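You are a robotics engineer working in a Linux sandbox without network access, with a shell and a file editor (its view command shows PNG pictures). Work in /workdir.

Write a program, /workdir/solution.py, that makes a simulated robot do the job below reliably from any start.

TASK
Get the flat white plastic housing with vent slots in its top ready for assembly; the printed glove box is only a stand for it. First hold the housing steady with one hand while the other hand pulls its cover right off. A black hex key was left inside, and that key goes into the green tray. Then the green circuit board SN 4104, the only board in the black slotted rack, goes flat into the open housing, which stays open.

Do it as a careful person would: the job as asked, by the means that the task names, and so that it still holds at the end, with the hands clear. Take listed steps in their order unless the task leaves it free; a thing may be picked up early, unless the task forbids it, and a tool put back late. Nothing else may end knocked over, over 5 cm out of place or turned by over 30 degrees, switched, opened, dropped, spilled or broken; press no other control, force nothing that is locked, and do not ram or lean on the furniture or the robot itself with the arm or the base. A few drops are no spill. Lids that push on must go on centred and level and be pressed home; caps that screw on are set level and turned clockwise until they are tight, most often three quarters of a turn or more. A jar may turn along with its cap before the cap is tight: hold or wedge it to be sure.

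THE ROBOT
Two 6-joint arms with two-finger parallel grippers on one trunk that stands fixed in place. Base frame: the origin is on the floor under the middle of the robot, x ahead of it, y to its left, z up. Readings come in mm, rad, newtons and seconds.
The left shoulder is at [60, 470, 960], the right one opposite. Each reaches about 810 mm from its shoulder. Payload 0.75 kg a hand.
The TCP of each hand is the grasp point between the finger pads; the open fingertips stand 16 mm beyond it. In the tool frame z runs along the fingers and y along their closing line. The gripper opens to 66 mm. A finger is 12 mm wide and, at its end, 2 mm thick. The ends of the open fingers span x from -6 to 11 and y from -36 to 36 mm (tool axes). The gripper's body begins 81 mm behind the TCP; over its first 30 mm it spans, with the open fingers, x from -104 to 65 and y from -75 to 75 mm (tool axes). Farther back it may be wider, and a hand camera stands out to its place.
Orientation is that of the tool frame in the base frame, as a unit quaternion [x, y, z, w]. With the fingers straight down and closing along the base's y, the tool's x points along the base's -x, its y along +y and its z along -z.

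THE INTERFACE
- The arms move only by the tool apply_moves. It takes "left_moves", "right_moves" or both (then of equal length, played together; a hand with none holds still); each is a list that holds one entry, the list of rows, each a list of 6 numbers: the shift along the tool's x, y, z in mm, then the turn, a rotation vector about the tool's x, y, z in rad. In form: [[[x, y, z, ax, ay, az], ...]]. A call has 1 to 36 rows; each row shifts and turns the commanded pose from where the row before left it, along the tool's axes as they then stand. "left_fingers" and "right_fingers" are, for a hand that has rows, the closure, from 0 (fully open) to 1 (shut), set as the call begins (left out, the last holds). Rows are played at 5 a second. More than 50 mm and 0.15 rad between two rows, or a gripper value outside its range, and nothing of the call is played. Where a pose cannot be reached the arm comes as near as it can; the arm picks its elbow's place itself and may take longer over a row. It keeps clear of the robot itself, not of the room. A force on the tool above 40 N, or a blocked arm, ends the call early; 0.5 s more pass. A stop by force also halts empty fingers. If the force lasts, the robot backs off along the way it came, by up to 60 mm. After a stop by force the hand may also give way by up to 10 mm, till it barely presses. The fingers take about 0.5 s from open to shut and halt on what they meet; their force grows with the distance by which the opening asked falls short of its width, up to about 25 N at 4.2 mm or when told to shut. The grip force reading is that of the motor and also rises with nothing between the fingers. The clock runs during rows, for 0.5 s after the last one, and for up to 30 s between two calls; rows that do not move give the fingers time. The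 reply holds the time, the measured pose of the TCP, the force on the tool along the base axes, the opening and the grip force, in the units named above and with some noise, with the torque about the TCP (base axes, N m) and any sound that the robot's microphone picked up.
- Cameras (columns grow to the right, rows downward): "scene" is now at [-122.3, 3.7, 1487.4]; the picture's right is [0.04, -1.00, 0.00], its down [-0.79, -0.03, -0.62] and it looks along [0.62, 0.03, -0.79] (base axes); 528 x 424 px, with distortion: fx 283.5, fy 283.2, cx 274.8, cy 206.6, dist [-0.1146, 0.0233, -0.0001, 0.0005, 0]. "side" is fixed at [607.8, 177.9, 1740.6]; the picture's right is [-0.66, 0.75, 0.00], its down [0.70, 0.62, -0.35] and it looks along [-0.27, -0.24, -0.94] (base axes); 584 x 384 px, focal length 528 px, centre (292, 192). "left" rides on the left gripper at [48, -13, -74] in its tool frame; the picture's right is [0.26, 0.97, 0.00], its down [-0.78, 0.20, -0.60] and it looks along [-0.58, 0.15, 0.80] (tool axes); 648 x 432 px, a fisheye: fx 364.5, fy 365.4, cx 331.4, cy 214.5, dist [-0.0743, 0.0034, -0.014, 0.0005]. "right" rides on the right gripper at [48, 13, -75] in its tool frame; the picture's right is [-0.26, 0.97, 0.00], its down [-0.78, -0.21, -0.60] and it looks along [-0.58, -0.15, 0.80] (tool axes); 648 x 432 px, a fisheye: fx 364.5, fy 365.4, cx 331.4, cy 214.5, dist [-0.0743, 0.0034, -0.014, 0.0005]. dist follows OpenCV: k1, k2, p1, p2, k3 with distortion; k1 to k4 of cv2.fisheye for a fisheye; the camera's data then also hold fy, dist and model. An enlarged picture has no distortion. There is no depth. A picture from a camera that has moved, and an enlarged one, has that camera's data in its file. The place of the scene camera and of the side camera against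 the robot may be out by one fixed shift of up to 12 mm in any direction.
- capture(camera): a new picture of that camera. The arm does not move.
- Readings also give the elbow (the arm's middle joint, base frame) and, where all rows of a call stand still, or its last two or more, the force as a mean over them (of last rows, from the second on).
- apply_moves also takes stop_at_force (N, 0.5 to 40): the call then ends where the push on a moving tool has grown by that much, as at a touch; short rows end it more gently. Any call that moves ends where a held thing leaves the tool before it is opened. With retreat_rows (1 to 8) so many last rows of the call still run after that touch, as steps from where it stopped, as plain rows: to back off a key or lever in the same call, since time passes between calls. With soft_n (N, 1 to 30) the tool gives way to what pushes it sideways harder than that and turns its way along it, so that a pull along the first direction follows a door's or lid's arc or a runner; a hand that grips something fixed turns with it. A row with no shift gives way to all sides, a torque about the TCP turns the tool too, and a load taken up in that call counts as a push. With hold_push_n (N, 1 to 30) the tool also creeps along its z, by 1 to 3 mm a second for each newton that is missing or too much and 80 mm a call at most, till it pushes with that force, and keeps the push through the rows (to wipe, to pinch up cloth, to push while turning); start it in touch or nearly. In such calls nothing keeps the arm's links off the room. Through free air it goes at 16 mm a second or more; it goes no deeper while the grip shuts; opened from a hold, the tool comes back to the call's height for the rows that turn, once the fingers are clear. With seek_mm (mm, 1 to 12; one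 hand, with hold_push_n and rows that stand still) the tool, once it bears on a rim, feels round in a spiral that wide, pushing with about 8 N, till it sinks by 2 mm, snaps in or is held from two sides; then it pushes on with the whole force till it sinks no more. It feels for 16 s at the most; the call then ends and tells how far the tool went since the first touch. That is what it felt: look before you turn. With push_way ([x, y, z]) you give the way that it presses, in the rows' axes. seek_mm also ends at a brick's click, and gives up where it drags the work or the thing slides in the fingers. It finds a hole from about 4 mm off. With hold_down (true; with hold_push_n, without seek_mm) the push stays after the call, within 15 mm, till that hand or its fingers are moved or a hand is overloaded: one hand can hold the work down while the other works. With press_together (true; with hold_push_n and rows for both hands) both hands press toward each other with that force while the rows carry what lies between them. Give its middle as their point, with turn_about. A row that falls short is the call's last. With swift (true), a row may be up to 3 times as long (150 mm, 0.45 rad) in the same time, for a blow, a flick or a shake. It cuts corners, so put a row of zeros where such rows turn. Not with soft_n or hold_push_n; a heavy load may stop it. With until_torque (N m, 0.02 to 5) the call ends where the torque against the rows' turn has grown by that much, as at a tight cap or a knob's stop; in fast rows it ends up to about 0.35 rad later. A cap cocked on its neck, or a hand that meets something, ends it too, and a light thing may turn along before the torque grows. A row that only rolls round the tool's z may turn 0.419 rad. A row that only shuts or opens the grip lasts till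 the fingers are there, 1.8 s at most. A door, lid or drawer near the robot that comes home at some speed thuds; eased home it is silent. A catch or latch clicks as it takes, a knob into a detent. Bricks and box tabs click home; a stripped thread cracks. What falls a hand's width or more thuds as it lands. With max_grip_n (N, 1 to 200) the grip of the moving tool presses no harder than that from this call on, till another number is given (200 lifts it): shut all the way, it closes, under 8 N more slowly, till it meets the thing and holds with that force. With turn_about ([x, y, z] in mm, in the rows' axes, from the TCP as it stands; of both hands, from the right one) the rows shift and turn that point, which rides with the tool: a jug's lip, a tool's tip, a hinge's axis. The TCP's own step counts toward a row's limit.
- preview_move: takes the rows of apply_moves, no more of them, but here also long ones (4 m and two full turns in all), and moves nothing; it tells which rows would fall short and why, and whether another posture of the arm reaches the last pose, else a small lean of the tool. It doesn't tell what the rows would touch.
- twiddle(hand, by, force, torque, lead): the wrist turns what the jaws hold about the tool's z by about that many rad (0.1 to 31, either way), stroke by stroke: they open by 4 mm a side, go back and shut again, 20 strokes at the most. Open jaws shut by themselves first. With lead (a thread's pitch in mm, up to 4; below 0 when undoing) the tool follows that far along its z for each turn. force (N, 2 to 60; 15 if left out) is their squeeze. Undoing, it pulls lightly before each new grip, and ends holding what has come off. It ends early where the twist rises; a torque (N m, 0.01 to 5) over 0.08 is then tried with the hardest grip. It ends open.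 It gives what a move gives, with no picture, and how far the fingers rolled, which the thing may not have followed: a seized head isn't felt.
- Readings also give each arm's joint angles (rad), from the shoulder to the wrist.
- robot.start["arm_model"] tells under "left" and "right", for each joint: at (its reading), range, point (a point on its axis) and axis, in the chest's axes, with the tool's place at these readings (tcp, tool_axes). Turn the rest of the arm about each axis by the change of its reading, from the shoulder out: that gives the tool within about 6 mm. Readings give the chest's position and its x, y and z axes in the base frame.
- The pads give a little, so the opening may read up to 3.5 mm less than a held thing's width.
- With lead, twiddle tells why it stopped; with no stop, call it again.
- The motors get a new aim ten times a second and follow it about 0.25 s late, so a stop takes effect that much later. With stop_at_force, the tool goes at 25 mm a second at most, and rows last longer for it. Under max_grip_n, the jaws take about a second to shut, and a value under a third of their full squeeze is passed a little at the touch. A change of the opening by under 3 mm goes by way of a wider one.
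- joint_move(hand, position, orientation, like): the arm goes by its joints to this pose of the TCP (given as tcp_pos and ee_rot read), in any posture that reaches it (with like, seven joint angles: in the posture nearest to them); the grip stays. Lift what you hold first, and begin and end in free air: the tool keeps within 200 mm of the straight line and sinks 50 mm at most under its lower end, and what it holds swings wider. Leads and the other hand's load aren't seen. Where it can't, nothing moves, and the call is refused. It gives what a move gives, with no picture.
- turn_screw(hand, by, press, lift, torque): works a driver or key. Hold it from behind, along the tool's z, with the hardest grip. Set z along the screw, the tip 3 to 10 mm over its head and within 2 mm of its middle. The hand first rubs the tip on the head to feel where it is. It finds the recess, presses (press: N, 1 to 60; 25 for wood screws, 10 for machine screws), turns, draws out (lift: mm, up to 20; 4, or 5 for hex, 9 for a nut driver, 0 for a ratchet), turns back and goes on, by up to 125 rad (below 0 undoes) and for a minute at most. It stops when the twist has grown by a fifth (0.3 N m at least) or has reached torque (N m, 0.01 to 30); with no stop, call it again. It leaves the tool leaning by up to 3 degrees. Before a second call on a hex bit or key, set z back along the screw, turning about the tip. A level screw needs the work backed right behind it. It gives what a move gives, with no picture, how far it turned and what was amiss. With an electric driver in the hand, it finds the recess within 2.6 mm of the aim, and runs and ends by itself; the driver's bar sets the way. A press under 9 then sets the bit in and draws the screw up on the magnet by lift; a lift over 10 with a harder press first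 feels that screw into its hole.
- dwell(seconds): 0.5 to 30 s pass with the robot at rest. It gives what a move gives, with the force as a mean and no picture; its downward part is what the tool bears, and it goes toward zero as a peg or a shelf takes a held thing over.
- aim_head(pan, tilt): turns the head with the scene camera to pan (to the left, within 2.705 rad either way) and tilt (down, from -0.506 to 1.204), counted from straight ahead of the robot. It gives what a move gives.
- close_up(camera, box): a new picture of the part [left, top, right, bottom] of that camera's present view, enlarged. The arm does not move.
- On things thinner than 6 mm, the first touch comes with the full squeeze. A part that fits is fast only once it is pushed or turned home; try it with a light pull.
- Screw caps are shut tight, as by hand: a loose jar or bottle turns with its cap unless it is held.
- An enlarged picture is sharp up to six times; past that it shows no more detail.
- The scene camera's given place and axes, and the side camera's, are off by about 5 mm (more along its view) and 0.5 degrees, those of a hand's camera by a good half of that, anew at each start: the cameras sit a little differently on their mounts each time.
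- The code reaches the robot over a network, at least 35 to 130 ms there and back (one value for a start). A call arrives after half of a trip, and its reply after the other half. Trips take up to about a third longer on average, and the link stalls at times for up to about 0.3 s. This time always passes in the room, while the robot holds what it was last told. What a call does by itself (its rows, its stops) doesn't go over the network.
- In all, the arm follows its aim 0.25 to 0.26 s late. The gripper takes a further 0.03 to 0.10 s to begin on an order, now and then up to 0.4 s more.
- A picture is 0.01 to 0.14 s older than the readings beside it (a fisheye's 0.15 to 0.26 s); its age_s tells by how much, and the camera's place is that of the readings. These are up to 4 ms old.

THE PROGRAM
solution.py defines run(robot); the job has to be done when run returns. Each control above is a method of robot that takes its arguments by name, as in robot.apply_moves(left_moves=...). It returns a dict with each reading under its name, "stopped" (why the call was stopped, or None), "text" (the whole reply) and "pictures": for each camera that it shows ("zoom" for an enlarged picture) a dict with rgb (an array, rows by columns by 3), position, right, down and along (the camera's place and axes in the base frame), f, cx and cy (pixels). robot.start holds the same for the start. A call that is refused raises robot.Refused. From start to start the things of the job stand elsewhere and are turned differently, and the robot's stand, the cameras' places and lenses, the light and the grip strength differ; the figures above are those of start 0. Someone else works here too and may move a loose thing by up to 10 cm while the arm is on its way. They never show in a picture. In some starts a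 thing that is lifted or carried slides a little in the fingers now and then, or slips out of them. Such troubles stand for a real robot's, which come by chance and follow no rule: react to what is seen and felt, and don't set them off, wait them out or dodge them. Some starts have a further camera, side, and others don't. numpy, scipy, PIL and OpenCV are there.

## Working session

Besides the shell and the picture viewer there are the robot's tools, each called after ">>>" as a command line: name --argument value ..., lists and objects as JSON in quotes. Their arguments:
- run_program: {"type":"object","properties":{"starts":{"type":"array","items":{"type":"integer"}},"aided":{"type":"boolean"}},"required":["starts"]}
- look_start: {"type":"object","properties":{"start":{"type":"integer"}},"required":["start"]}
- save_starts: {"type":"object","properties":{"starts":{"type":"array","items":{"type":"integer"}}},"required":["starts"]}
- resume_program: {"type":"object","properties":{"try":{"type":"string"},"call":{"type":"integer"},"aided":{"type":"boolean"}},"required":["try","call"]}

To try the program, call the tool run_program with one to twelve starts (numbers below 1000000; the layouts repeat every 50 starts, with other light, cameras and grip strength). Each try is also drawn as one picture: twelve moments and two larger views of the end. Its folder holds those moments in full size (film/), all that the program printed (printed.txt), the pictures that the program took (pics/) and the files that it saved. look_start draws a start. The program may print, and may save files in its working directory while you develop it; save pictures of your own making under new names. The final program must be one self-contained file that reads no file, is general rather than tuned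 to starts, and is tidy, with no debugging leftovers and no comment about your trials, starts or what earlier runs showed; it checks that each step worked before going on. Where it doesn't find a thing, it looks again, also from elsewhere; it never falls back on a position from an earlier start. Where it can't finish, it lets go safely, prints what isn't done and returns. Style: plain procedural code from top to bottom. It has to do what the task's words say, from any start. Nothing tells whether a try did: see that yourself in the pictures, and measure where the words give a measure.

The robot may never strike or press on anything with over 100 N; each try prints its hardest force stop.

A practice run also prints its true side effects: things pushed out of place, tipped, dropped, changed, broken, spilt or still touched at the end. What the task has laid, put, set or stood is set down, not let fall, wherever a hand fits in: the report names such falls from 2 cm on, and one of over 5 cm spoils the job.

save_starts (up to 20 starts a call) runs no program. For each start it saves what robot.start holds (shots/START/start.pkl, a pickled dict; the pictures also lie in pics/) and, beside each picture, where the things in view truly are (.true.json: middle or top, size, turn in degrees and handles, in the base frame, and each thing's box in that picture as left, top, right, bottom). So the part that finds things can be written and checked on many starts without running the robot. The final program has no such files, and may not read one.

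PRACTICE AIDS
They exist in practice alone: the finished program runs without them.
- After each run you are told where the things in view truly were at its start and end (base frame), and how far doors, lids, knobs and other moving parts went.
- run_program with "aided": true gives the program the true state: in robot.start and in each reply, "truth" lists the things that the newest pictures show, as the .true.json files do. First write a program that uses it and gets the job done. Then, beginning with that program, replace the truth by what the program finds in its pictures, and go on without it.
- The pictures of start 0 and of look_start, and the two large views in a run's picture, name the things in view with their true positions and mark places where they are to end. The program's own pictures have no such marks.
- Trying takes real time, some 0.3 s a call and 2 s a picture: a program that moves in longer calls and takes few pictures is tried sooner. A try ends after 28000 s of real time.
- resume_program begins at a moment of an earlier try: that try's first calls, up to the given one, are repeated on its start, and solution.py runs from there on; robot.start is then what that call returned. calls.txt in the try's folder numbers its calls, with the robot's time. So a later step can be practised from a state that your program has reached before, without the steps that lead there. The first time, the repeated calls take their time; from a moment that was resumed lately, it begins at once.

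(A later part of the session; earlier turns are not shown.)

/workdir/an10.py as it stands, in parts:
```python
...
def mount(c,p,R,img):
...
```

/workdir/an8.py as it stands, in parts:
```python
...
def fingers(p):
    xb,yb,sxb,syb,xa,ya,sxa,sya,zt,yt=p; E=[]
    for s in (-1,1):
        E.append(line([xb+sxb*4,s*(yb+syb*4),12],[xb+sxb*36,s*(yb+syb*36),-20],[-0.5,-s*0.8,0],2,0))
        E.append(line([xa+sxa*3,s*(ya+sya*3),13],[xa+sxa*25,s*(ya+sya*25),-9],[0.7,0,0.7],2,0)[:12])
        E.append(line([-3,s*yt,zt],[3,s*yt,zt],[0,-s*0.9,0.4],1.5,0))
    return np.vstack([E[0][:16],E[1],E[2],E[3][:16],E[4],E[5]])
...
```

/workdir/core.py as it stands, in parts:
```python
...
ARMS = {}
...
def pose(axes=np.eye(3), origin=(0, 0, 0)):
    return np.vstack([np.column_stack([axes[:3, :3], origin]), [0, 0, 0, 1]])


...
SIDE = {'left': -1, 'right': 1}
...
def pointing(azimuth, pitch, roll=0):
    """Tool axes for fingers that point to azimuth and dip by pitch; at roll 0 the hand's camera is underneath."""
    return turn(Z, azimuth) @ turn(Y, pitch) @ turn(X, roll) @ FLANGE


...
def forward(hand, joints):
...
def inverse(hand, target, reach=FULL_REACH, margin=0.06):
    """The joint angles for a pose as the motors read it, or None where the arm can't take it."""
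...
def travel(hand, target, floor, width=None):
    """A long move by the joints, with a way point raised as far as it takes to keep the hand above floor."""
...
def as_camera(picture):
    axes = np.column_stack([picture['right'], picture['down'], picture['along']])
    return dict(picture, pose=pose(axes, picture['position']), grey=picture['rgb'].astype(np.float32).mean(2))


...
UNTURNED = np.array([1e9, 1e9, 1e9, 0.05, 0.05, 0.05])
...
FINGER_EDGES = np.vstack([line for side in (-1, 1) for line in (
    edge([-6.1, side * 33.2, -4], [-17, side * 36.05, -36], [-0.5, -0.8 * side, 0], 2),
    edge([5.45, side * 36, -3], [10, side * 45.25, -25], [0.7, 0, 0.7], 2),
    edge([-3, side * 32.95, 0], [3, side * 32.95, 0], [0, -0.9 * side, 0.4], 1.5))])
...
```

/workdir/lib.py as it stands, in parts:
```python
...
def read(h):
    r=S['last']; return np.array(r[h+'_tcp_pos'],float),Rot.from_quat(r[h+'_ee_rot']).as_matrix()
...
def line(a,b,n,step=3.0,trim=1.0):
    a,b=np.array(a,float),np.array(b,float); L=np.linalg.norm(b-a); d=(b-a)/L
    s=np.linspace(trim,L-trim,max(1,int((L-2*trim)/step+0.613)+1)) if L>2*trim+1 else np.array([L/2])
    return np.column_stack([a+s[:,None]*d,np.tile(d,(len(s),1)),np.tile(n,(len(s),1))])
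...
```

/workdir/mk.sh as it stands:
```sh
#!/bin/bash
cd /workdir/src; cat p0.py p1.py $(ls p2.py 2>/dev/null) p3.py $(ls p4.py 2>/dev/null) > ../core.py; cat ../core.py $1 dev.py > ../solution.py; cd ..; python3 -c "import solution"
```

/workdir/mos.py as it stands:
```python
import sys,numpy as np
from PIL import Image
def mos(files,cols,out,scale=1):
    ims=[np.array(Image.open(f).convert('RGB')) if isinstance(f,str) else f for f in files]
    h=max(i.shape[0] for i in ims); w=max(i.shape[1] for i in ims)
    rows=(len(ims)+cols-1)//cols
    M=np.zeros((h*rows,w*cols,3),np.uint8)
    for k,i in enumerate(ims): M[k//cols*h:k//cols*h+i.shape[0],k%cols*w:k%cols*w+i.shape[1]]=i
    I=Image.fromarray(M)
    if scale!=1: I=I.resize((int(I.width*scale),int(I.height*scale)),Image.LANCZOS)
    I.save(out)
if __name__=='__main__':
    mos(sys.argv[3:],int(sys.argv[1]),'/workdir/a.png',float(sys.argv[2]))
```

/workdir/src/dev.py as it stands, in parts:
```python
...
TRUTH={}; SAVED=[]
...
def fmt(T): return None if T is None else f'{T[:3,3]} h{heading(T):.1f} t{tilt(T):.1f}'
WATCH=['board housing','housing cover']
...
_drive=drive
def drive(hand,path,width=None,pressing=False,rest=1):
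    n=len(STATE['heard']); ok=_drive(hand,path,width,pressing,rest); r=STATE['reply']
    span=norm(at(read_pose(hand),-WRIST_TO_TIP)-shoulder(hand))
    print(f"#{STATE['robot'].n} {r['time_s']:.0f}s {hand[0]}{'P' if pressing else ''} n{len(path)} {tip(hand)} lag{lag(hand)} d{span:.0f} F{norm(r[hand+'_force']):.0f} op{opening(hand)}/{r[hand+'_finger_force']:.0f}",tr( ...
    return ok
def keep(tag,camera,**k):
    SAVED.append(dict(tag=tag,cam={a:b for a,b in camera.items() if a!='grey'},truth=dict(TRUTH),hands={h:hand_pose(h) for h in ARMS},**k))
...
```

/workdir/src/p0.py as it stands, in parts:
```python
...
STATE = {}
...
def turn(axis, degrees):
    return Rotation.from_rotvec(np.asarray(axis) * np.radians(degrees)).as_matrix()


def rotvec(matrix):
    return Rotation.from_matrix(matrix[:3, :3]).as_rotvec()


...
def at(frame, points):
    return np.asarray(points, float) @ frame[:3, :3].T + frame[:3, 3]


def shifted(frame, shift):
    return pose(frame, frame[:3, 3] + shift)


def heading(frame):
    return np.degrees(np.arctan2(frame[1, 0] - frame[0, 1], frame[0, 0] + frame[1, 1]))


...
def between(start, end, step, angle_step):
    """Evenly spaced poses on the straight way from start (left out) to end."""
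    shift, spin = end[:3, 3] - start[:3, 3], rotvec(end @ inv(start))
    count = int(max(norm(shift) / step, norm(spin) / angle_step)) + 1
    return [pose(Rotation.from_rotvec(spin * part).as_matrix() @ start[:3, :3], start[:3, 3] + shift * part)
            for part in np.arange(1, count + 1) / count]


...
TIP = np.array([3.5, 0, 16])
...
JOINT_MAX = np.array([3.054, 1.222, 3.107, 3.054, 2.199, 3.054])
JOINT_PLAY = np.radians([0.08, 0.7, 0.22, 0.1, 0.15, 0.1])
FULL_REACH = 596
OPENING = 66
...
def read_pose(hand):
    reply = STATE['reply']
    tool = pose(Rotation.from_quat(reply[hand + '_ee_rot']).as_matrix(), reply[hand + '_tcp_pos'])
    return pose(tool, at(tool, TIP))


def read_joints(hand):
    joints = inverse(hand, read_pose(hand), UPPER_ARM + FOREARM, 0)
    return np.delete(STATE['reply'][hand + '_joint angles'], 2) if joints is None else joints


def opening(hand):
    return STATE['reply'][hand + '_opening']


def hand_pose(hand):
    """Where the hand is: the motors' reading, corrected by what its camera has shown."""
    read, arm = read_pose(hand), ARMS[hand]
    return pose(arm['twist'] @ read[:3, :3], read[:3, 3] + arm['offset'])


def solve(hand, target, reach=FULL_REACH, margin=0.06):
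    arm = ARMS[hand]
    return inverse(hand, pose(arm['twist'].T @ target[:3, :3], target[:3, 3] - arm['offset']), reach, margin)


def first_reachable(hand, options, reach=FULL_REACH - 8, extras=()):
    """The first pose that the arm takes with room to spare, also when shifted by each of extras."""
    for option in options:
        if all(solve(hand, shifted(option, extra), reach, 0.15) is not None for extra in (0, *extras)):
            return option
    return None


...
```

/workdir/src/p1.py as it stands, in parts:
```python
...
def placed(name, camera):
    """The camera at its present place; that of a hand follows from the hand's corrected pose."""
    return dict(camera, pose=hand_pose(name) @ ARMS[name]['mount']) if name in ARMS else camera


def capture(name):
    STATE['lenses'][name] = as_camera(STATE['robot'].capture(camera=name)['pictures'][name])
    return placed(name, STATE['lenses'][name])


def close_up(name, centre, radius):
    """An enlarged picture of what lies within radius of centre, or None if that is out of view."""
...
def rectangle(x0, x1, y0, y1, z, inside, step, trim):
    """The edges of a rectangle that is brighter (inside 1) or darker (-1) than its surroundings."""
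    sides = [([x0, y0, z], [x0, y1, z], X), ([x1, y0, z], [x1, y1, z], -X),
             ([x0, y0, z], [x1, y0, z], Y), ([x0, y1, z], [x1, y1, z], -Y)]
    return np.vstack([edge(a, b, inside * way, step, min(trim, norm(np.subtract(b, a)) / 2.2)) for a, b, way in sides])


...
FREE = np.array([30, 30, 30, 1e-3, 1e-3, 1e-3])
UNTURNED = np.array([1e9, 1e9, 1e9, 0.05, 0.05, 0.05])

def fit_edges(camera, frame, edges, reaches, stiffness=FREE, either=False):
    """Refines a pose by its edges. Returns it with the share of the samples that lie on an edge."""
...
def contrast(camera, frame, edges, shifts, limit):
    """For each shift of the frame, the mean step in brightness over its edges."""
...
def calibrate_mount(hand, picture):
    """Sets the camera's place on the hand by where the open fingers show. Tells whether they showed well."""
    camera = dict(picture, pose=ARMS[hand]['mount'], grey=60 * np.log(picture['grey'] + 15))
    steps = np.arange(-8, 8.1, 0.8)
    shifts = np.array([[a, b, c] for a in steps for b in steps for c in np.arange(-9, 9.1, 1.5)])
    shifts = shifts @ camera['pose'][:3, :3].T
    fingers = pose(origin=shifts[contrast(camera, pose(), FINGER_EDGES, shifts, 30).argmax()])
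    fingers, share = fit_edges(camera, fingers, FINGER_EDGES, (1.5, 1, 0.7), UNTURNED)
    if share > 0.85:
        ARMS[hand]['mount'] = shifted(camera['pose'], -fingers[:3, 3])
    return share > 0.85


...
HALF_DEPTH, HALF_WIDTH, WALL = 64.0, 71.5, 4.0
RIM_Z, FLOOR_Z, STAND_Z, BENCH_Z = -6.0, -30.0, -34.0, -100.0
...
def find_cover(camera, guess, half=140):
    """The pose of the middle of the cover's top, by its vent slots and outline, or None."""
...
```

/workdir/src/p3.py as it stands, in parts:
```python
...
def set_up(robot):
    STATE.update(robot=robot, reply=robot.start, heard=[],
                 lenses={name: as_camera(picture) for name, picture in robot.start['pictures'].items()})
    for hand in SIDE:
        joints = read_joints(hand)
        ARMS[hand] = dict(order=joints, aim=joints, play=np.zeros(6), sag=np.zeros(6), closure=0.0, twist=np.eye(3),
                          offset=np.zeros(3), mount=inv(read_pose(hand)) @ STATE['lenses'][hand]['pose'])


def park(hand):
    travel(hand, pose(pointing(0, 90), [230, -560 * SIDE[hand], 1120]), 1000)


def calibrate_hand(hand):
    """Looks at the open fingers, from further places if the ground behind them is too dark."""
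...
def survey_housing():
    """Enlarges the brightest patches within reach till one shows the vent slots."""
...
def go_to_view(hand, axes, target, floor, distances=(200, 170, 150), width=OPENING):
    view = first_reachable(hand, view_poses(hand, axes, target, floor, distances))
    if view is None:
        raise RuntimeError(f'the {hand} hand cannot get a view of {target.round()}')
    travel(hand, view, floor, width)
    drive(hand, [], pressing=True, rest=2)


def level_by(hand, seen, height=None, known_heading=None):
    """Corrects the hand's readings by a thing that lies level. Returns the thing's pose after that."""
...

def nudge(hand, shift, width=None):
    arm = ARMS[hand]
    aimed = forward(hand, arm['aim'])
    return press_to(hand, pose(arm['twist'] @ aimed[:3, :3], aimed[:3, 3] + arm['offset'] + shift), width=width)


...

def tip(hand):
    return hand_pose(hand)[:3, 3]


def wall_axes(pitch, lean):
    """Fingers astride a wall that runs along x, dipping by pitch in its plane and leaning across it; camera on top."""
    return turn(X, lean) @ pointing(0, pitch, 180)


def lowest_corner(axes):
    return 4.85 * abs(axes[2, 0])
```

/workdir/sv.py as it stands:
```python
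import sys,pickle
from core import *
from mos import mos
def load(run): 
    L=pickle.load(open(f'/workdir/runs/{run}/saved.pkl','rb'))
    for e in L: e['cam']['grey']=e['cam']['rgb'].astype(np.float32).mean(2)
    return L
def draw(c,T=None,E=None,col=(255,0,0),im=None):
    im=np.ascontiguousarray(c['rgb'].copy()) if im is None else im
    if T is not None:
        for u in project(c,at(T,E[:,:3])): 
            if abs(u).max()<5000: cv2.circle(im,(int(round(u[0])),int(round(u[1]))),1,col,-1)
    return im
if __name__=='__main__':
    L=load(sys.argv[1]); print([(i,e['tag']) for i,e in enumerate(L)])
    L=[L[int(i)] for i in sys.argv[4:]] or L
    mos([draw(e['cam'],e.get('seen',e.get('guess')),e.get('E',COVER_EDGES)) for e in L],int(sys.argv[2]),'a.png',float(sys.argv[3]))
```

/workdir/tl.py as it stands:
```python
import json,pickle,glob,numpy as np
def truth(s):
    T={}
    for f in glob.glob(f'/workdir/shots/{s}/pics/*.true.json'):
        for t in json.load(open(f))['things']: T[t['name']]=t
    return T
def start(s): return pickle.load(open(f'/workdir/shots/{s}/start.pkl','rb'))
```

View /workdir/a.png

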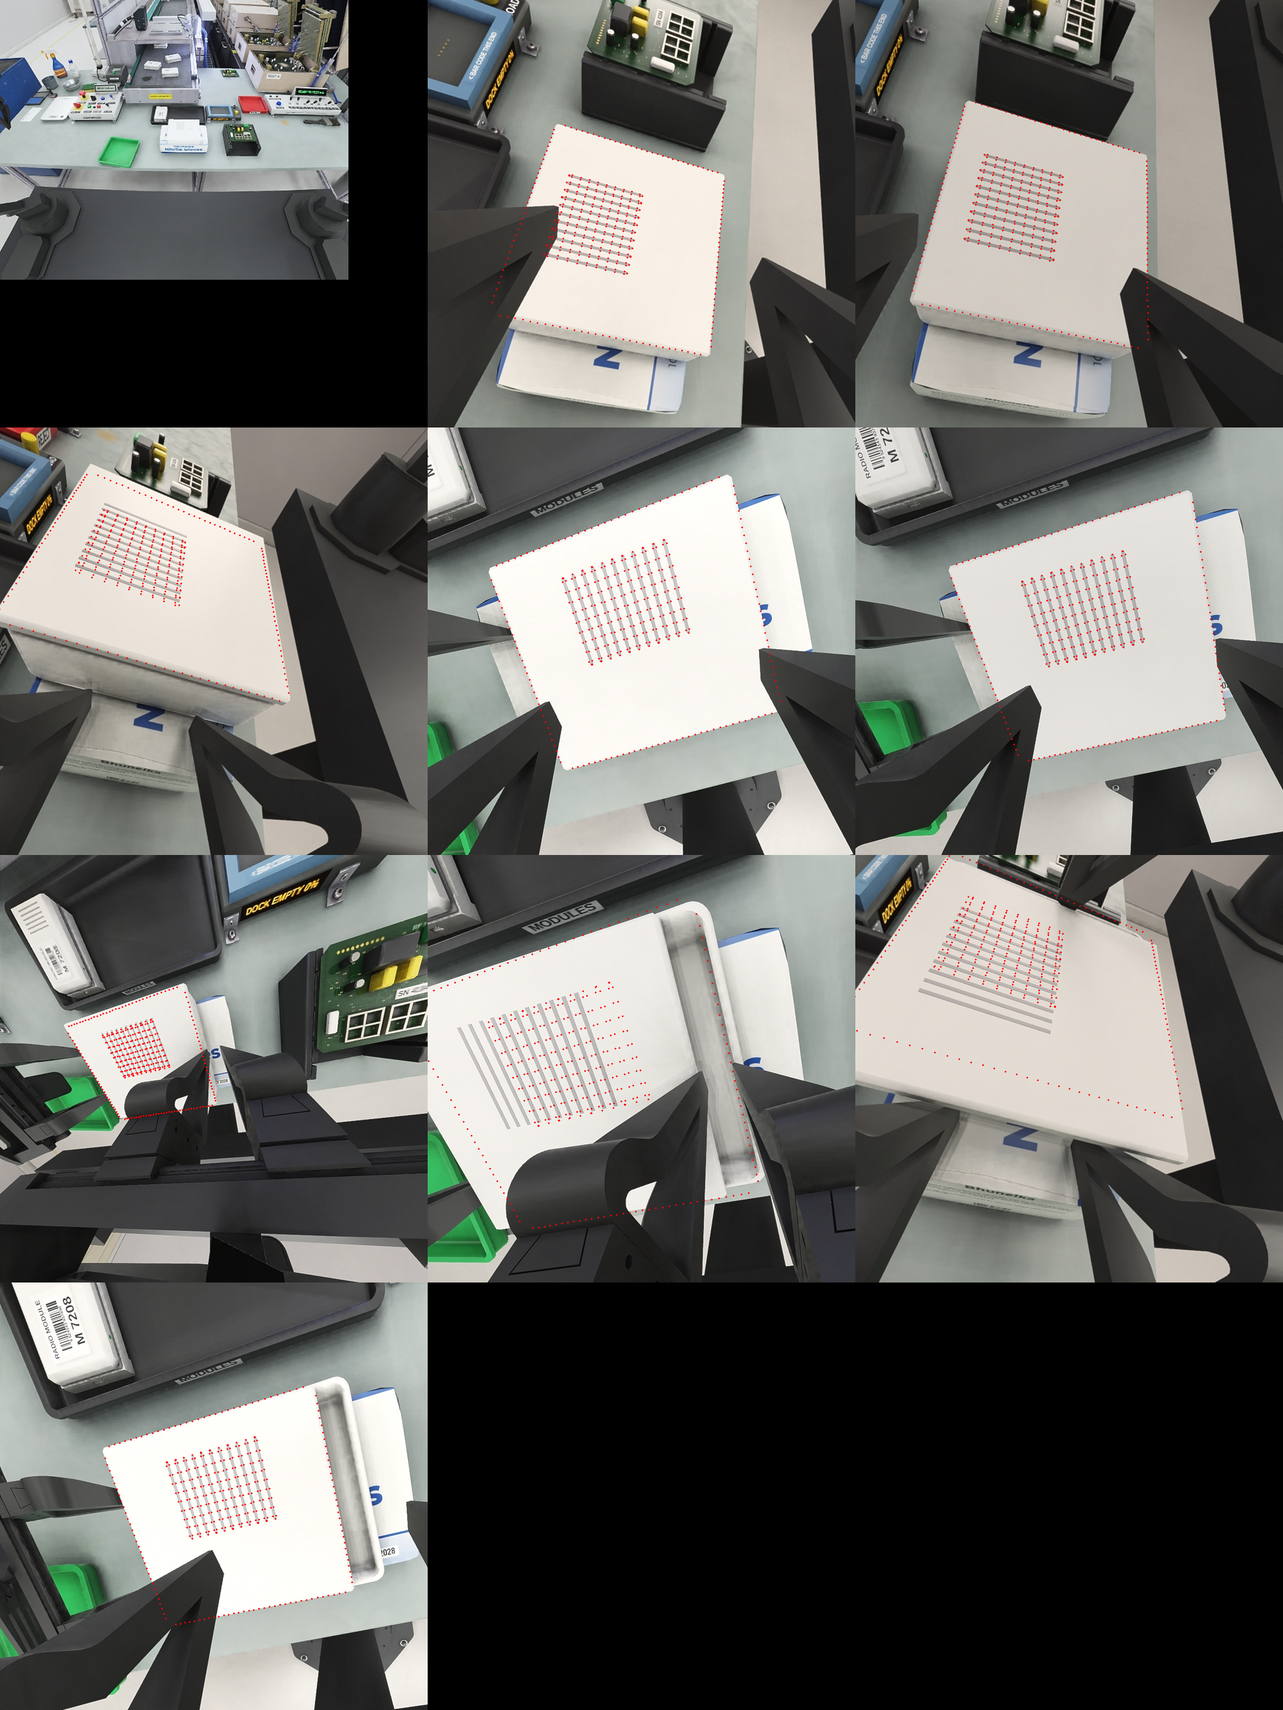

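```bash
cd /workdir; sed -n '1,16p' runs/012_start2/calls.txt | cut -c1-330; python3 - <<'EOF'
from core import *
np.set_printoptions(precision=2,suppress=True)
for h in SIDE:
    q=np.array([0.7,0.3,1.3,0.5,1.2,-0.4]); print(inverse(h,forward(h,q))-q)
a=inverse('left',pose(pointing(0,90),[230,560,1120])); b=inverse('left',pose(pointing(-90,33,180),[449,65,988])); print(a,b)
EOF
```

```text
1 5.1 s apply_moves
2 6.0 s apply_moves
3 6.1 s capture
4 7.7 s apply_moves
5 12.7 s apply_moves
6 13.7 s apply_moves
7 13.7 s capture
8 15.2 s apply_moves
9 16.4 s aim_head
10 16.4 s capture
11 16.5 s close_up
12 16.9 s capture
13 23.7 s apply_moves
14 24.7 s apply_moves
15 24.7 s close_up
16 26.4 s apply_moves
[-0. -0.  0. -0.  0.  0.]
[-0. -0.  0. -0.  0.  0.]
[-0.48 -0.5   1.79  0.    1.86 -0.48] [0.52 0.39 1.56 1.12 0.94 1.49]
```

```bash
cd /workdir/src; cat > exp2.py <<'EOF'


def run(robot):
    set_up(robot)
    A=pose(pointing(-90,33,180),[449,65,988]); B=pose(pointing(0,90),[400,150,1000])
    def sg(): print('   sag',np.degrees(ARMS['left']['sag']))
    park('right')
    for T in (B,A):
        park('left'); sg(); park('left'); sg(); travel('left',T,950); sg()
    park('left'); sg(); robot.aim_head(pan=0.0,tilt=0.85); park('left'); sg()
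    for T in (B,A):
        travel('left',T,950); sg(); park('left'); sg()
EOF
../mk.sh exp2.py
```

```text
(no output)
```

>>> run_program --starts '[2]' --aided true

```text
start 2: the program ran to its end; ended at 61 s after 14 calls; force stops 0; side effects: none; picture: runs/013_start2/film.png
truly, at the start (base frame, mm): board housing middle [440.0, -6.0, 880.0], turned -90.0 degrees; green pass tray top [375.0, 289.0, 804.0], turned 171.0 degrees; circuit board middle [458.0, -276.0, 868.0], turned -90.0 degrees; near housing well top [440.0, -6.0, 870.0], turned -90.0 degrees; housing cover middle [440.0, -6.0, 897.0], turned -90.0 degrees; box of nitrile gloves middle [440.0, -6.0, 833.0], turned -90.0 degrees; board rack middle [440.0, -276.0, 830.0], turned -90.0 degrees; pass tray middle [375.0, 289.0, 812.0], turned 171.0 degrees; radio module middle [632.0, 119.0, 819.0], turned -2.0 degrees; parts tray middle [632.0, 24.0, 811.0], turned -90.0 degrees; firmware button middle [635.0, -295.0, 833.0], slid to -0.0 (shut 0.0, open 4.0); belt direction switch middle [628.0, 400.0, 886.0], turned to -25.0 degrees (shut -25.0, open 25.0)
truly, at the end (base frame, mm): board housing middle [440.0, -6.0, 880.0], turned -90.0 degrees; green pass tray top [375.0, 289.0, 804.0], turned 171.0 degrees; circuit board middle [458.0, -276.0, 868.0], turned -90.0 degrees; near housing well top [440.0, -6.0, 870.0], turned -90.0 degrees
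truly, parts that move: firmware button slides from 0 (shut) to 4 (open) mm: -0 at the start, -0 to -0 on the way, -0 at the end; belt direction switch turns from -25 (shut) to 25 (open) degrees: -25 at the start, -25 to -25 on the way, -25 at the end; shuttle switch turns from -25 (shut) to 25 (open) degrees: -25 at the start, -25 to -25 on the way, -25 at the end; belt stop button slides from 0 (shut) to 4 (open) mm: -0 at the start, -0 to -0 on the way, -0 at the end
```

```bash
cd /workdir; cut -c1-90 runs/013_start2/log.txt
```

```text
#1 5s r n21 [ 231.3 -561.8 1118.2] lag[-1.3  1.8  1.8] d424 F13 op65.9/0 housing:[440, -6,
#2 10s l n21 [ 230.4  562.7 1119.7] lag[-0.4 -2.7  0.3] d425 F13 op66.2/0 housing:[440, -6
   sag [ 1.9 -0.5  0.3 -1.2 -0.1  1.3]
#3 11s l n2 [ 228.5  561.  1120. ] lag[ 1.5 -1.  -0. ] d424 F15 op66.2/0 housing:[440, -6,
   sag [ 2.5 -0.4  0.2 -1.4 -0.3  2.4]
#4 16s l n19 [386.2 140.9 999.4] lag[13.8  9.1  0.6] d530 F23 op66.2/0 housing:[440, -6, 8
   sag [-0.   0.6 -1.5 -0.2  0.6  0.1]
#5 21s l n20 [ 231.7  564.5 1123. ] lag[-1.7 -4.5 -3. ] d428 F13 op66.2/0 housing:[440, -6
   sag [ 2.  -0.2 -0.3 -1.2  0.3  1.8]
#6 22s l n2 [ 228.8  561.1 1121.3] lag[ 1.2 -1.1 -1.3] d424 F15 op66.2/0 housing:[440, -6,
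   sag [ 2.5 -0.  -0.2 -1.2  0.2  2.4]
#7 29s l n30 [428.   52.1 984.3] lag[21.  12.9  3.7] d468 F18 op66.2/0 housing:[440, -6, 8
   sag [ 0.1  0.2 -0.7 -0.2 -0.3  0.2]
#8 36s l n30 [ 232.8  563.6 1121.6] lag[-2.8 -3.6 -1.6] d427 F13 op66.2/0 housing:[440, -6
   sag [ 2.  -0.5  0.1 -1.4 -0.2  1.7]
#10 38s l n2 [ 228.8  561.5 1120.5] lag[ 1.2 -1.5 -0.5] d424 F15 op66.2/0 housing:[440, -6
   sag [ 2.2 -0.3  0.  -1.1 -0.1  2. ]
#11 42s l n19 [ 392.7  139.5 1002.8] lag[ 7.3 10.5 -2.8] d538 F15 op66.2/0 housing:[440, -
   sag [ 0.4 -0.8  1.4 -0.4 -1.   0.3]
#12 47s l n20 [ 228.2  561.6 1114.8] lag[ 1.8 -1.6  5.2] d418 F16 op66.2/0 housing:[440, -
   sag [ 2.  -0.1 -0.1 -1.3  0.1  1.5]
#13 54s l n30 [433.2  54.9 987.9] lag[15.8 10.1  0.1] d470 F20 op66.2/0 housing:[440, -6, 
   sag [ 0.1  0.2 -0.   0.1 -0.5 -0.6]
#14 61s l n30 [ 230.1  563.6 1117.5] lag[-0.1 -3.6  2.5] d422 F13 op66.2/0 housing:[440, -
   sag [ 2.6 -0.  -0.4 -1.4  0.   2.1]
real time 31.246559143066406
```

```bash
cd /workdir/src; python3 - <<'EOF'
s=open('p0.py').read()
a=s.index("def drive("); 
s=s[:a]+'''def drive(hand, path, width=None, pressing=False, lead=1.0, rest=1):
    """Plays a list of joint angles, each joint led by its friction. Returns False after a stop.

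    From one pressing call to the next the path goes on from the last aim, so what the hand is short of stays as force.
    """
    arm = ARMS[hand]
    joints = arm['aim'] if pressing and arm['loaded'] else read_joints(hand)
    if not arm['loaded']:
        arm['lead'] = lead * JOINT_PLAY
        arm['order'] = joints + JOINT_SAG + arm['lead'] * arm['play']
    last, rows = forward(hand, arm['order']), []
    for following in path:
        arm['play'] = np.clip(arm['play'] + (following - joints) / np.radians(0.05), -1, 1)
        arm['order'] = following + JOINT_SAG + arm['lead'] * arm['play']
        for frame in between(last, forward(hand, arm['order']), 45, 0.14):
            step = pose(origin=TIP) @ inv(last) @ frame @ pose(origin=-TIP)
            rows.append([*map(float, step[:3, 3]), *map(float, rotvec(step))])
            last = frame
        joints = following
    if path:
        arm.update(aim=joints, loaded=pressing)
    if width is not None:
        arm['closure'] = float(1 - width / OPENING)
    rows += [[0.0] * 6] * rest
    for first in range(0, len(rows), 36):
        STATE['reply'] = STATE['robot'].apply_moves(
            **{hand + '_moves': [rows[first:first + 36]], hand + '_fingers': arm['closure']})
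        STATE['heard'] += [line for line in STATE['reply']['text'].splitlines() if line.startswith('heard')]
        if STATE['reply']['stopped']:
            arm.update(order=read_joints(hand), aim=read_joints(hand), play=np.zeros(6), loaded=True)
            return False
    return True


def straight_path(hand, start, target, step):
    path = [solve(hand, frame, FULL_REACH + 4, 0.02) for frame in between(start, target, step, step / 250)]
    if any(joints is None for joints in path):
        raise RuntimeError(f'the {hand} arm cannot reach {target[:3, 3].round()}')
    return path


def move(hand, target, step=25, tolerance=None, width=None):
    """A straight move through free air; with a tolerance it is repeated till the hand is there."""
    for _ in range(8):
        lead = 1.0 if norm(tip(hand) - target[:3, 3]) > 8 else 0.8
        done = drive(hand, straight_path(hand, hand_pose(hand), target, step), width, lead=lead)
        if done and (tolerance is None or norm(tip(hand) - target[:3, 3]) < tolerance):
            return
    if norm(tip(hand) - target[:3, 3]) > 6:
        raise RuntimeError(f'the {hand} hand is held up on its way')


def travel(hand, target, floor, width=None):
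    """A long move by the joints, arched as far as it takes to keep the fingertips above floor."""
    goal = solve(hand, target)
    if goal is None:
        raise RuntimeError(f'the {hand} arm cannot reach {target[:3, 3].round()}')
    for _ in range(3):
        start = read_joints(hand)
        parts = np.linspace(0, 1, int(np.abs(goal - start).max() / 0.07) + 3)[1:, None]
        lowest = min(floor, target[2, 3] - 5, tip(hand)[2] - 5)
        for rise in np.arange(0, 0.8, 0.05):
            path = start + (goal - start) * parts - rise * np.sin(np.pi * parts) * [0, 1, 0, 0, 0, 0]
            if min(forward(hand, joints)[2, 3] for joints in path) + ARMS[hand]['offset'][2] > lowest:
                break
        if drive(hand, list(path), width, rest=2):
            return
    raise RuntimeError(f'the {hand} hand is held up on its way')


def aimed_pose(hand):
    arm = ARMS[hand]
    aimed = forward(hand, arm['aim']) if arm['loaded'] else read_pose(hand)
    return pose(arm['twist'] @ aimed[:3, :3], aimed[:3, 3] + arm['offset'])


def lag(hand):
    """How far a pressing hand is short of its aim."""
    return aimed_pose(hand)[:3, 3] - tip(hand)


def press_to(hand, target, step=10, width=None):
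    """A straight move of the aim, for a hand that may touch something. Returns False after a stop."""
    return drive(hand, straight_path(hand, aimed_pose(hand), target, step), width, pressing=True, lead=0.9)


def nudge(hand, shift):
    return press_to(hand, shifted(aimed_pose(hand), shift))


def set_fingers(hand, width, rest=5):
    for _ in range(3):
        if drive(hand, [], width, rest=rest):
            break
    return opening(hand)
'''
s=s.replace("JOINT_PLAY = np.radians([0.08, 0.7, 0.22, 0.1, 0.15, 0.1])","JOINT_PLAY = np.radians([0.1, 0.95, 0.32, 0.12, 0.18, 0.12])\nJOINT_SAG = np.radians([0, -0.5, 0, 0, 0, 0])")
s=s.replace('''def solve(hand''','''def tip(hand):
    return hand_pose(hand)[:3, 3]


def solve(hand''')
open('p0.py','w').write(s)
s=open('p3.py').read()
a=s.index("def nudge"); b=s.index("def wall_axes"); s=s[:a]+s[b:]
s=s.replace("play=np.zeros(6), sag=np.zeros(6), closure=0.0, twist=np.eye(3),\n                          offset","play=np.zeros(6), lead=JOINT_PLAY, loaded=True, closure=0.0,\n                          twist=np.eye(3), offset")
s=s.replace("    drive(hand, [], pressing=True, rest=2)\n","")
open('p3.py','w').write(s)
s=open('dev.py').read()
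s=s.replace("def drive(hand,path,width=None,pressing=False,rest=1):","def drive(hand,path,width=None,pressing=False,lead=1.0,rest=1):").replace("_drive(hand,path,width,pressing,rest)","_drive(hand,path,width,pressing,lead,rest)").replace("lag{lag(hand)}","lag{forward(hand,ARMS[hand]['aim'])[:3,3]-read_pose(hand)[:3,3]}")
open('dev.py','w').write(s)
EOF
cat >> p1.py <<'EOF'


# ---------------------------------------------------------------- the open housing

RIM_EDGES = rectangle(WALL - HALF_DEPTH, HALF_DEPTH - WALL, WALL - HALF_WIDTH, HALF_WIDTH - WALL, RIM_Z, -1, 3, 8)
ON_THE_LEVEL = np.array([1e9, 1e9, 300, 0.05, 0.05, 1e5])


def find_right_wall(camera, housing):
    """The housing's pose by the inner edge of the wall that the pushed cover has laid bare, or None."""
    edges = RIM_EDGES[RIM_EDGES[:, 7] < 0]
    shifts = np.outer(np.arange(-10, 10.1, 0.5), housing[:3, 1])
    housing = shifted(housing, shifts[contrast(camera, housing, edges, shifts, 60).argmax()])
    housing, share = fit_edges(camera, housing, edges, (2.5, 1.5, 1), ON_THE_LEVEL + [0, 0, 0, 1e3, 0, 0])
    return housing if share > 0.35 else None
EOF
cat > exp.py <<'EOF'


def look_at_cover(hand, axes, cover, top=None, known_heading=None):
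    go_to_view(hand, axes, at(cover, [10, 0, 0]), cover[2, 3] + 45)
    c=close_up(hand, cover[:3, 3], 110); seen=find_cover(c,cover); print(hand,'sees',fmt(seen)); keep('cover',c,seen=seen)
    cover=level_by(hand,seen,top,known_heading); print('  ->',fmt(cover))
    return cover, placed(hand,c)

def run(robot):
    set_up(robot)
    for hand in SIDE:
        m=ARMS[hand]['mount']; calibrate_hand(hand); print('mount',ARMS[hand]['mount'][:3,3]-m[:3,3])
    housing=survey_housing(); print('scene',fmt(housing)); keep('scene',capture('scene'))
    def push_options():
        for lean in (0,8,16,24,32):
            for pitch in (80,70,60,50,45):
                axes=housing[:3,:3]@wall_axes(pitch,lean)
                yield pose(axes,at(housing,[0,-HALF_WIDTH-10,0]))
    baxes=housing[:3,:3]@pointing(-90,33,180)
    housing,_=look_at_cover('left',baxes,housing,None,heading(housing)); top=housing[2,3]
    housing,_=look_at_cover('left',baxes,housing,top)
    push=first_reachable('right',push_options(),535,[Y*25]) 
    if push is None: push=first_reachable('right',push_options(),570,[Y*25])
    paxes=push[:3,:3]; print('push axes',paxes[:,2]*100)
    brace=housing@pose(pointing(-90,33,180),[0,HALF_WIDTH+2.6,STAND_Z+6])
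    move('left',shifted(brace,[0,18,22]),width=56)
    move('left',shifted(brace,[0,7,2]),10,1.5)
    move('left',shifted(brace,[0,1,0]),5,0.8)
    h2,_=look_at_cover('right',paxes,housing,top,heading(housing))
    h2,_=look_at_cover('right',paxes,h2,top)
    width=12
    side=paxes[:,1]*np.sign(paxes[1,1])
    def pusher(y,z): return pose(paxes,at(h2,[0,-HALF_WIDTH+y,RIM_Z+z+lowest_corner(paxes)])-side*(width/2+3.5))
    move('right',pusher(-15,25),width=width)
    move('right',pusher(-9,2),8,1.5)
    move('right',pusher(-3,2),4,0.7)
    nudge('left',brace[:3,3]-Y*0.5-tip('left'))
    for i in range(30):
        done=(tip('right')-pusher(0,2)[:3,3])[1]
        if done>15 or lag('right')[1]>26: break
        want=pusher(0,2)[:3,3]; a=aimed_pose('right')[:3,3]; miss=want-tip('right')
        nudge('right',[np.clip(a[0]+np.clip(0.6*miss[0],-1.5,1.5),want[0]-5,want[0]+5)-a[0],2.5,np.clip(0.6*miss[2],-1.5,1.5)])
        miss=brace[:3,3]-tip('left')
        if norm(miss)>1.2: nudge('left',np.clip(miss*0.6,-1.5,1.5))
    move('right',shifted(hand_pose('right'),[0,-3,0]))
    move('right',shifted(hand_pose('right'),[0,-3,50]))
    gx=-25
    grip=first_reachable('right',(h2@pose(wall_axes(p,l),[gx,-HALF_WIDTH+2,RIM_Z-8]) for l,p in [(0,80),(0,70),(3,60),(4,52),(5,45),(5,40)]),575,[Z*25])
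    gaxes=grip[:3,:3]; print('grip axes',gaxes[:,2]*100)
    cover,c=look_at_cover('right',gaxes,shifted(h2,Y*18),top)
    h3=find_right_wall(c,h2); print('wall',fmt(h3),'slide',(inv(h3)@cover)[:3,3]); keep('wall',c,seen=h3,E=RIM_EDGES)
    grip=pose(gaxes,at(h3,[gx,-HALF_WIDTH+2,RIM_Z-13+lowest_corner(gaxes)]))
    move('right',shifted(grip,Z*36),width=12)
    move('right',shifted(grip,Z*23),8,1.0)
    move('right',grip,5)
    set_fingers('right',0); keep('pinched',close_up('scene',h2[:3,3],150))
    # left pinch
    cl=housing@inv(h2)@cover
    move('left',shifted(hand_pose('left'),[0,38,4]),10)
    move('left',shifted(hand_pose('left'),[0,10,70]))
    slide=(inv(h3)@cover)[1,3]; depth=slide-4
    pinch=first_reachable('left',(cl@pose(pointing(-90+a,8,r),[0,HALF_WIDTH-depth,-3]) for a in (0,10,-10,20) for r in (90,-90)),580,[Y*50+Z*50])
    print('pinch',pinch)
    travel('left',shifted(pinch,[0,depth+30,50]),top+30,width=30)
    move('left',shifted(pinch,[0,depth+12,0]),12,1.5)
    move('left',pinch,6,1.5)
    keep('pre',close_up('scene',h2[:3,3]+Y*100,220)); keep('scene',capture('scene'))
    set_fingers('left',0)
    held=inv(hand_pose('left'))@cl
    move('left',shifted(pinch,[0,25,8]),5)
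    move('left',shifted(pinch,[0,60,45]),8)
    move('left',shifted(pinch,[0,150,55]),15)
    keep('off',close_up('scene',h2[:3,3]+Y*100,220))
    spot=np.array([TRUTH['pass tray']['centre'][0]*0+housing[0,3]+10,TRUTH['pass tray']['centre'][1]+210,top+BENCH_Z])
    roll=90 if abs((pinch[:3,:3]-pointing(-90,8,90))).max()<1 else -90
    L=2*HALF_WIDTH-depth
    def lay(az,theta,pitch,w,back=0):
        axes=pointing(az,pitch,roll); up=axes[:,1]*np.sign(axes[2,1]); way=turn(Z,az)@X
        return pose(axes,spot+way*(HALF_WIDTH-L*np.cos(np.radians(theta))-back)+Z*(L*np.sin(np.radians(theta))+2)+up*w/2)
    az=next(a for a in (-90,-75,-60,-45) if all(solve('left',p,580,0.15) is not None for p in (shifted(lay(a,32,32,3),Z*80),lay(a,0,50,60,35))))
    print('az',az,'roll',roll)
    travel('left',pose(pointing(az,15,roll),lay(az,32,32,3)[:3,3]+Z*90),top+50)
    move('left',shifted(lay(az,32,32,3),Z*25),15,3)
    move('left',lay(az,32,32,3),5)
    keep('down',close_up('scene',spot,220))
    for w in (14,30,60): set_fingers('left',w,2)
    press_to('left',lay(az,12,42,60),6)
    press_to('left',lay(az,1,50,60,6),5)
    keep('down',close_up('scene',spot,220))
    press_to('left',lay(az,0.5,50,60,35),4)
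    move('left',shifted(hand_pose('left'),Z*120))
    keep('down',close_up('scene',spot,220))
    set_fingers('right',12); move('right',shifted(hand_pose('right'),Z*50),10)
    go_to_view('right',gaxes,at(h3,[0,0,-20]),top+45); keep('open',close_up('right',at(h3,[0,0,-20]),110),guess=h3,E=RIM_EDGES)
    park('right')
    WATCH.append('hex key')
    for ax in (pointing(-60,60,180),pointing(-90,45,180),pointing(-50,70,0)):
        go_to_view('left',ax,at(h3,[0,0,-20]),top+45); keep('open',close_up('left',at(h3,[0,0,-20]),110),guess=h3,E=RIM_EDGES)
    keep('open',close_up('left',at(h3,[0,0,-28]),50)); park('left'); keep('open',close_up('scene',h3[:3,3],120))
    print(TRUTH.get('hex key'))
EOF
../mk.sh exp.py
```

```text
(no output)
```

>>> run_program --starts '[3]' --aided true

```text
start 3: the program ran to its end; ended at 14 s after 9 calls; force stops 0; side effects: none; picture: runs/014_start3/film.png
truly, at the start (base frame, mm): board housing middle [440.0, 8.0, 880.0], turned -90.0 degrees; green pass tray top [439.0, 261.0, 804.0], turned -46.0 degrees; circuit board middle [458.0, -262.0, 868.0], turned -90.0 degrees; near housing well top [440.0, 8.0, 870.0], turned -90.0 degrees; housing cover middle [440.0, 8.0, 897.0], turned -90.0 degrees; box of nitrile gloves middle [440.0, 8.0, 833.0], turned -90.0 degrees; board rack middle [440.0, -262.0, 830.0], turned -90.0 degrees; pass tray middle [439.0, 261.0, 812.0], turned -46.0 degrees; parts tray middle [632.0, 38.0, 811.0], turned -90.0 degrees; firmware button middle [635.0, -295.0, 833.0], slid to -0.0 (shut 0.0, open 4.0); radio module middle [632.0, 133.0, 819.0], turned -2.0 degrees
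truly, at the end (base frame, mm): board housing middle [440.0, 8.0, 880.0], turned -90.0 degrees; green pass tray top [439.0, 261.0, 804.0], turned -46.0 degrees; circuit board middle [458.0, -262.0, 868.0], turned -90.0 degrees; near housing well top [440.0, 8.0, 870.0], turned -90.0 degrees; housing cover middle [440.0, 8.0, 897.0], turned -90.0 degrees; box of nitrile gloves middle [440.0, 8.0, 833.0], turned -90.0 degrees; board rack middle [440.0, -262.0, 830.0], turned -90.0 degrees; pass tray middle [439.0, 261.0, 812.0], turned -46.0 degrees; belt direction switch middle [628.0, 400.0, 886.0], turned to -25.0 degrees (shut -25.0, open 25.0); parts tray middle [632.0, 38.0, 811.0], turned -90.0 degrees; firmware button middle [635.0, -295.0, 833.0], slid to -0.0 (shut 0.0, open 4.0); belt stop button middle [640.0, 460.0, 868.0], slid to -0.0 (shut 0.0, open 4.0); radio module middle [632.0, 133.0, 819.0], turned -2.0 degrees; belt start button middle [640.0, 515.0, 868.0], slid to -0.0 (shut 0.0, open 4.0)
truly, parts that move: firmware button slides from 0 (shut) to 4 (open) mm: -0 at the start, -0 to -0 on the way, -0 at the end; belt direction switch turns from -25 (shut) to 25 (open) degrees: -25 at the start, -25 to -25 on the way, -25 at the end; belt stop button slides from 0 (shut) to 4 (open) mm: -0 at the start, -0 to -0 on the way, -0 at the end; belt start button slides from 0 (shut) to 4 (open) mm: -0 at the start, -0 to -0 on the way, -0 at the end
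']; calibrate_hand(hand); print('mount',ARMS[hand]['mount'][:3,3]-m[:3,3])
                           ~~~~~~~~~~~~~~^^^^^^
  File "solution.py", line 506, in calibrate_hand
    raise RuntimeError(f'the {hand} camera does not show its fingers')
RuntimeError: the left camera does not show its fingers
```

```bash
cd /workdir; grep -v close_up runs/014_start3/log.txt | sed 's/housing:/H/; s/cover:/C/' | cut -c1-170 | tail -n +10
```

```text
Traceback (most recent call last):
  File "solution.py", line 692, in run
    try: _run(Spy(robot))
         ~~~~^^^^^^^^^^^^
  File "solution.py", line 573, in run
    m=ARMS[hand]['mount']; calibrate_hand(hand); print('mount',ARMS[hand]['mount'][:3,3]-m[:3,3])
                           ~~~~~~~~~~~~~~^^^^^^
  File "solution.py", line 506, in calibrate_hand
    raise RuntimeError(f'the {hand} camera does not show its fingers')
RuntimeError: the left camera does not show its fingers
real time 13.748061180114746
```

```bash
cd /workdir; cat > an13.py <<'EOF'
from core import *
from tl import *
from sv import draw
from mos import mos
import os,glob
from PIL import Image
np.set_printoptions(precision=2,suppress=True,linewidth=200)
def cal(h,pic,mount,stiff=UNTURNED):
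    camera = dict(pic, pose=mount, grey=60 * np.log(pic['grey'] + 15))
    steps = np.arange(-8, 8.1, 0.8)
    shifts = np.array([[a, b, c] for a in steps for b in steps for c in np.arange(-9, 9.1, 1.5)])@ camera['pose'][:3, :3].T
    f0 = pose(origin=shifts[contrast(camera, pose(), FINGER_EDGES, shifts, 30).argmax()])
    f, share = fit_edges(camera, f0, FINGER_EDGES, (1.5, 1, 0.7), stiff)
    return camera,f0,f,share
st=start(3); STATE['reply']=st; pic=as_camera(st['pictures']['left']); mount=inv(read_pose('left'))@pic['pose']
ims=[]
for f in sorted(glob.glob('runs/014_start3/pics/*left.png')):
    rgb=np.array(Image.open(f).convert('RGB')); p=dict(pic,rgb=rgb,grey=rgb.astype(np.float32).mean(2))
    c,f0,f1,sh=cal('left',p,mount); print(f0[:3,3],f1[:3,3],sh); ims.append(draw(c,f1,FINGER_EDGES)[60:330,120:540])
mos(ims[:4],2,'a.png',1.5)
EOF
python3 an13.py
```

```text
[-3.18  2.5   0.96] [-3.2   2.1   0.75] 0.8026315789473685
[-3.39  1.73  0.96] [-3.2   2.13  0.7 ] 0.7894736842105263
[-3.43  2.57  2.64] [-3.22  2.15  0.73] 0.8157894736842105
[-2.77  1.57  1.44] [-3.22  2.13  0.68] 0.7631578947368421
[-3.43  2.57  2.64] [-3.23  2.14  0.7 ] 0.75
```

View /workdir/a.png

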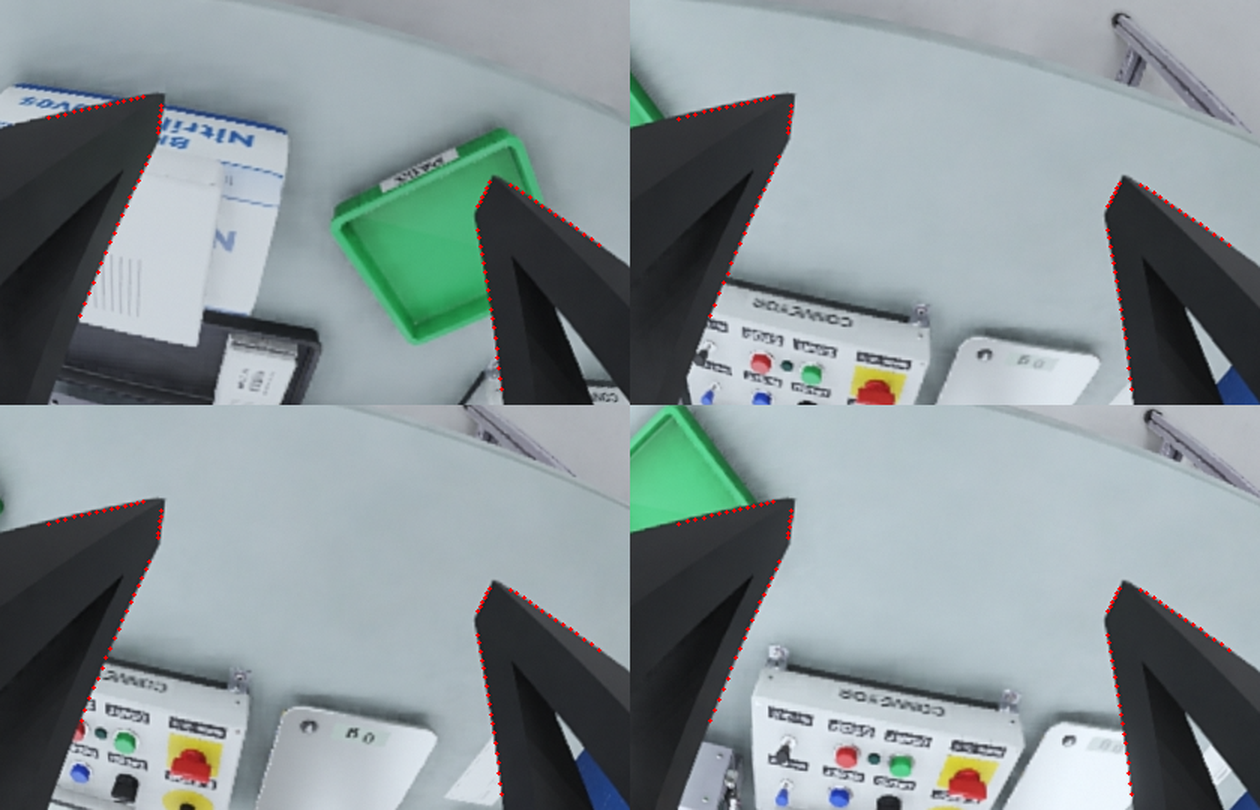

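```bash
cd /workdir; sed -i '/^st=start(3)/,$d' an13.py; cat >> an13.py <<'EOF'
out=[]
for s in sorted(int(x) for x in os.listdir('shots')):
    st=start(s); STATE['reply']=st
    for h in SIDE:
        pic=as_camera(st['pictures'][h]); mount=inv(read_pose(h))@pic['pose']
        c,f0,f1,sh=cal(h,pic,mount,np.array([1e4]*3+[.05]*3)); out.append([sh,*f1[:3,3],*np.degrees(rotvec(f1))@mount[:3,:3]])
out=np.array(out); print(np.sort(out[::2,0]),np.sort(out[1::2,0])); g=out[:,0]>0.85; print(out[g].mean(0),out[g].std(0),abs(out[g]).max(0))
EOF
python3 an13.py
```

```text
[0.87 0.88 0.88 0.89 0.91 0.91 0.93 0.95 0.96 0.96 0.96 0.96 0.96 0.96 0.96 0.97 0.97 0.97 0.97 0.97 0.97 0.97 0.97 0.97 0.97 0.97 0.97 0.97 0.97 0.99 0.99 0.99 0.99 0.99 0.99 0.99 0.99 0.99 0.99
 1.   1.   1.   1.   1.   1.   1.   1.   1.   1.   1.   1.   1.   1.   1.   1.   1.   1.   1.   1.   1.  ] [0.58 0.58 0.59 0.62 0.63 0.63 0.67 0.68 0.68 0.74 0.75 0.78 0.79 0.79 0.8  0.8  0.82 0.82 0.83 0.83 0.84 0.84 0.86 0.86 0.86 0.87 0.87 0.87 0.87 0.87 0.87 0.87 0.87 0.87 0.88 0.88 0.88 0.88 0.88
 0.89 0.89 0.89 0.91 0.91 0.91 0.91 0.91 0.91 0.91 0.91 0.92 0.92 0.92 0.92 0.93 0.93 0.95 0.96 0.99 1.  ]
[ 0.95  0.19 -0.18 -0.58  0.08 -0.04 -0.01] [0.05 2.49 1.87 3.21 0.24 0.22 0.19] [1.   6.27 4.69 6.92 0.53 0.6  0.52]
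```

```bash
cd /workdir/src; python3 - <<'EOF'
s=open('p1.py').read()
s=s.replace("UNTURNED = np.array([1e9, 1e9, 1e9, 0.05, 0.05, 0.05])","HARDLY_TURNED = np.array([1e4, 1e4, 1e4, 0.05, 0.05, 0.05])").replace("(1.5, 1, 0.7), UNTURNED)","(1.5, 1, 0.7), HARDLY_TURNED)")
s=s.replace("shifted(camera['pose'], -fingers[:3, 3])","inv(fingers) @ camera['pose']")
open('p1.py','w').write(s)
EOF
../mk.sh exp.py; cat > ../lg.sh <<'EOF'
#!/bin/bash
d=$(ls -d /workdir/runs/*_start$1 | tail -1); grep -v "close_up\|capture" $d/log.txt | sed 's/housing:/H/; s/cover:/C/; s/board:/B/; s/key:/K/; s/, /,/g; s/  */ /g; s/\[ /[/g; s/ \]/]/g' | cut -c1-${2:-170}
EOF
chmod +x ../lg.sh
```

```text
(no output)
```

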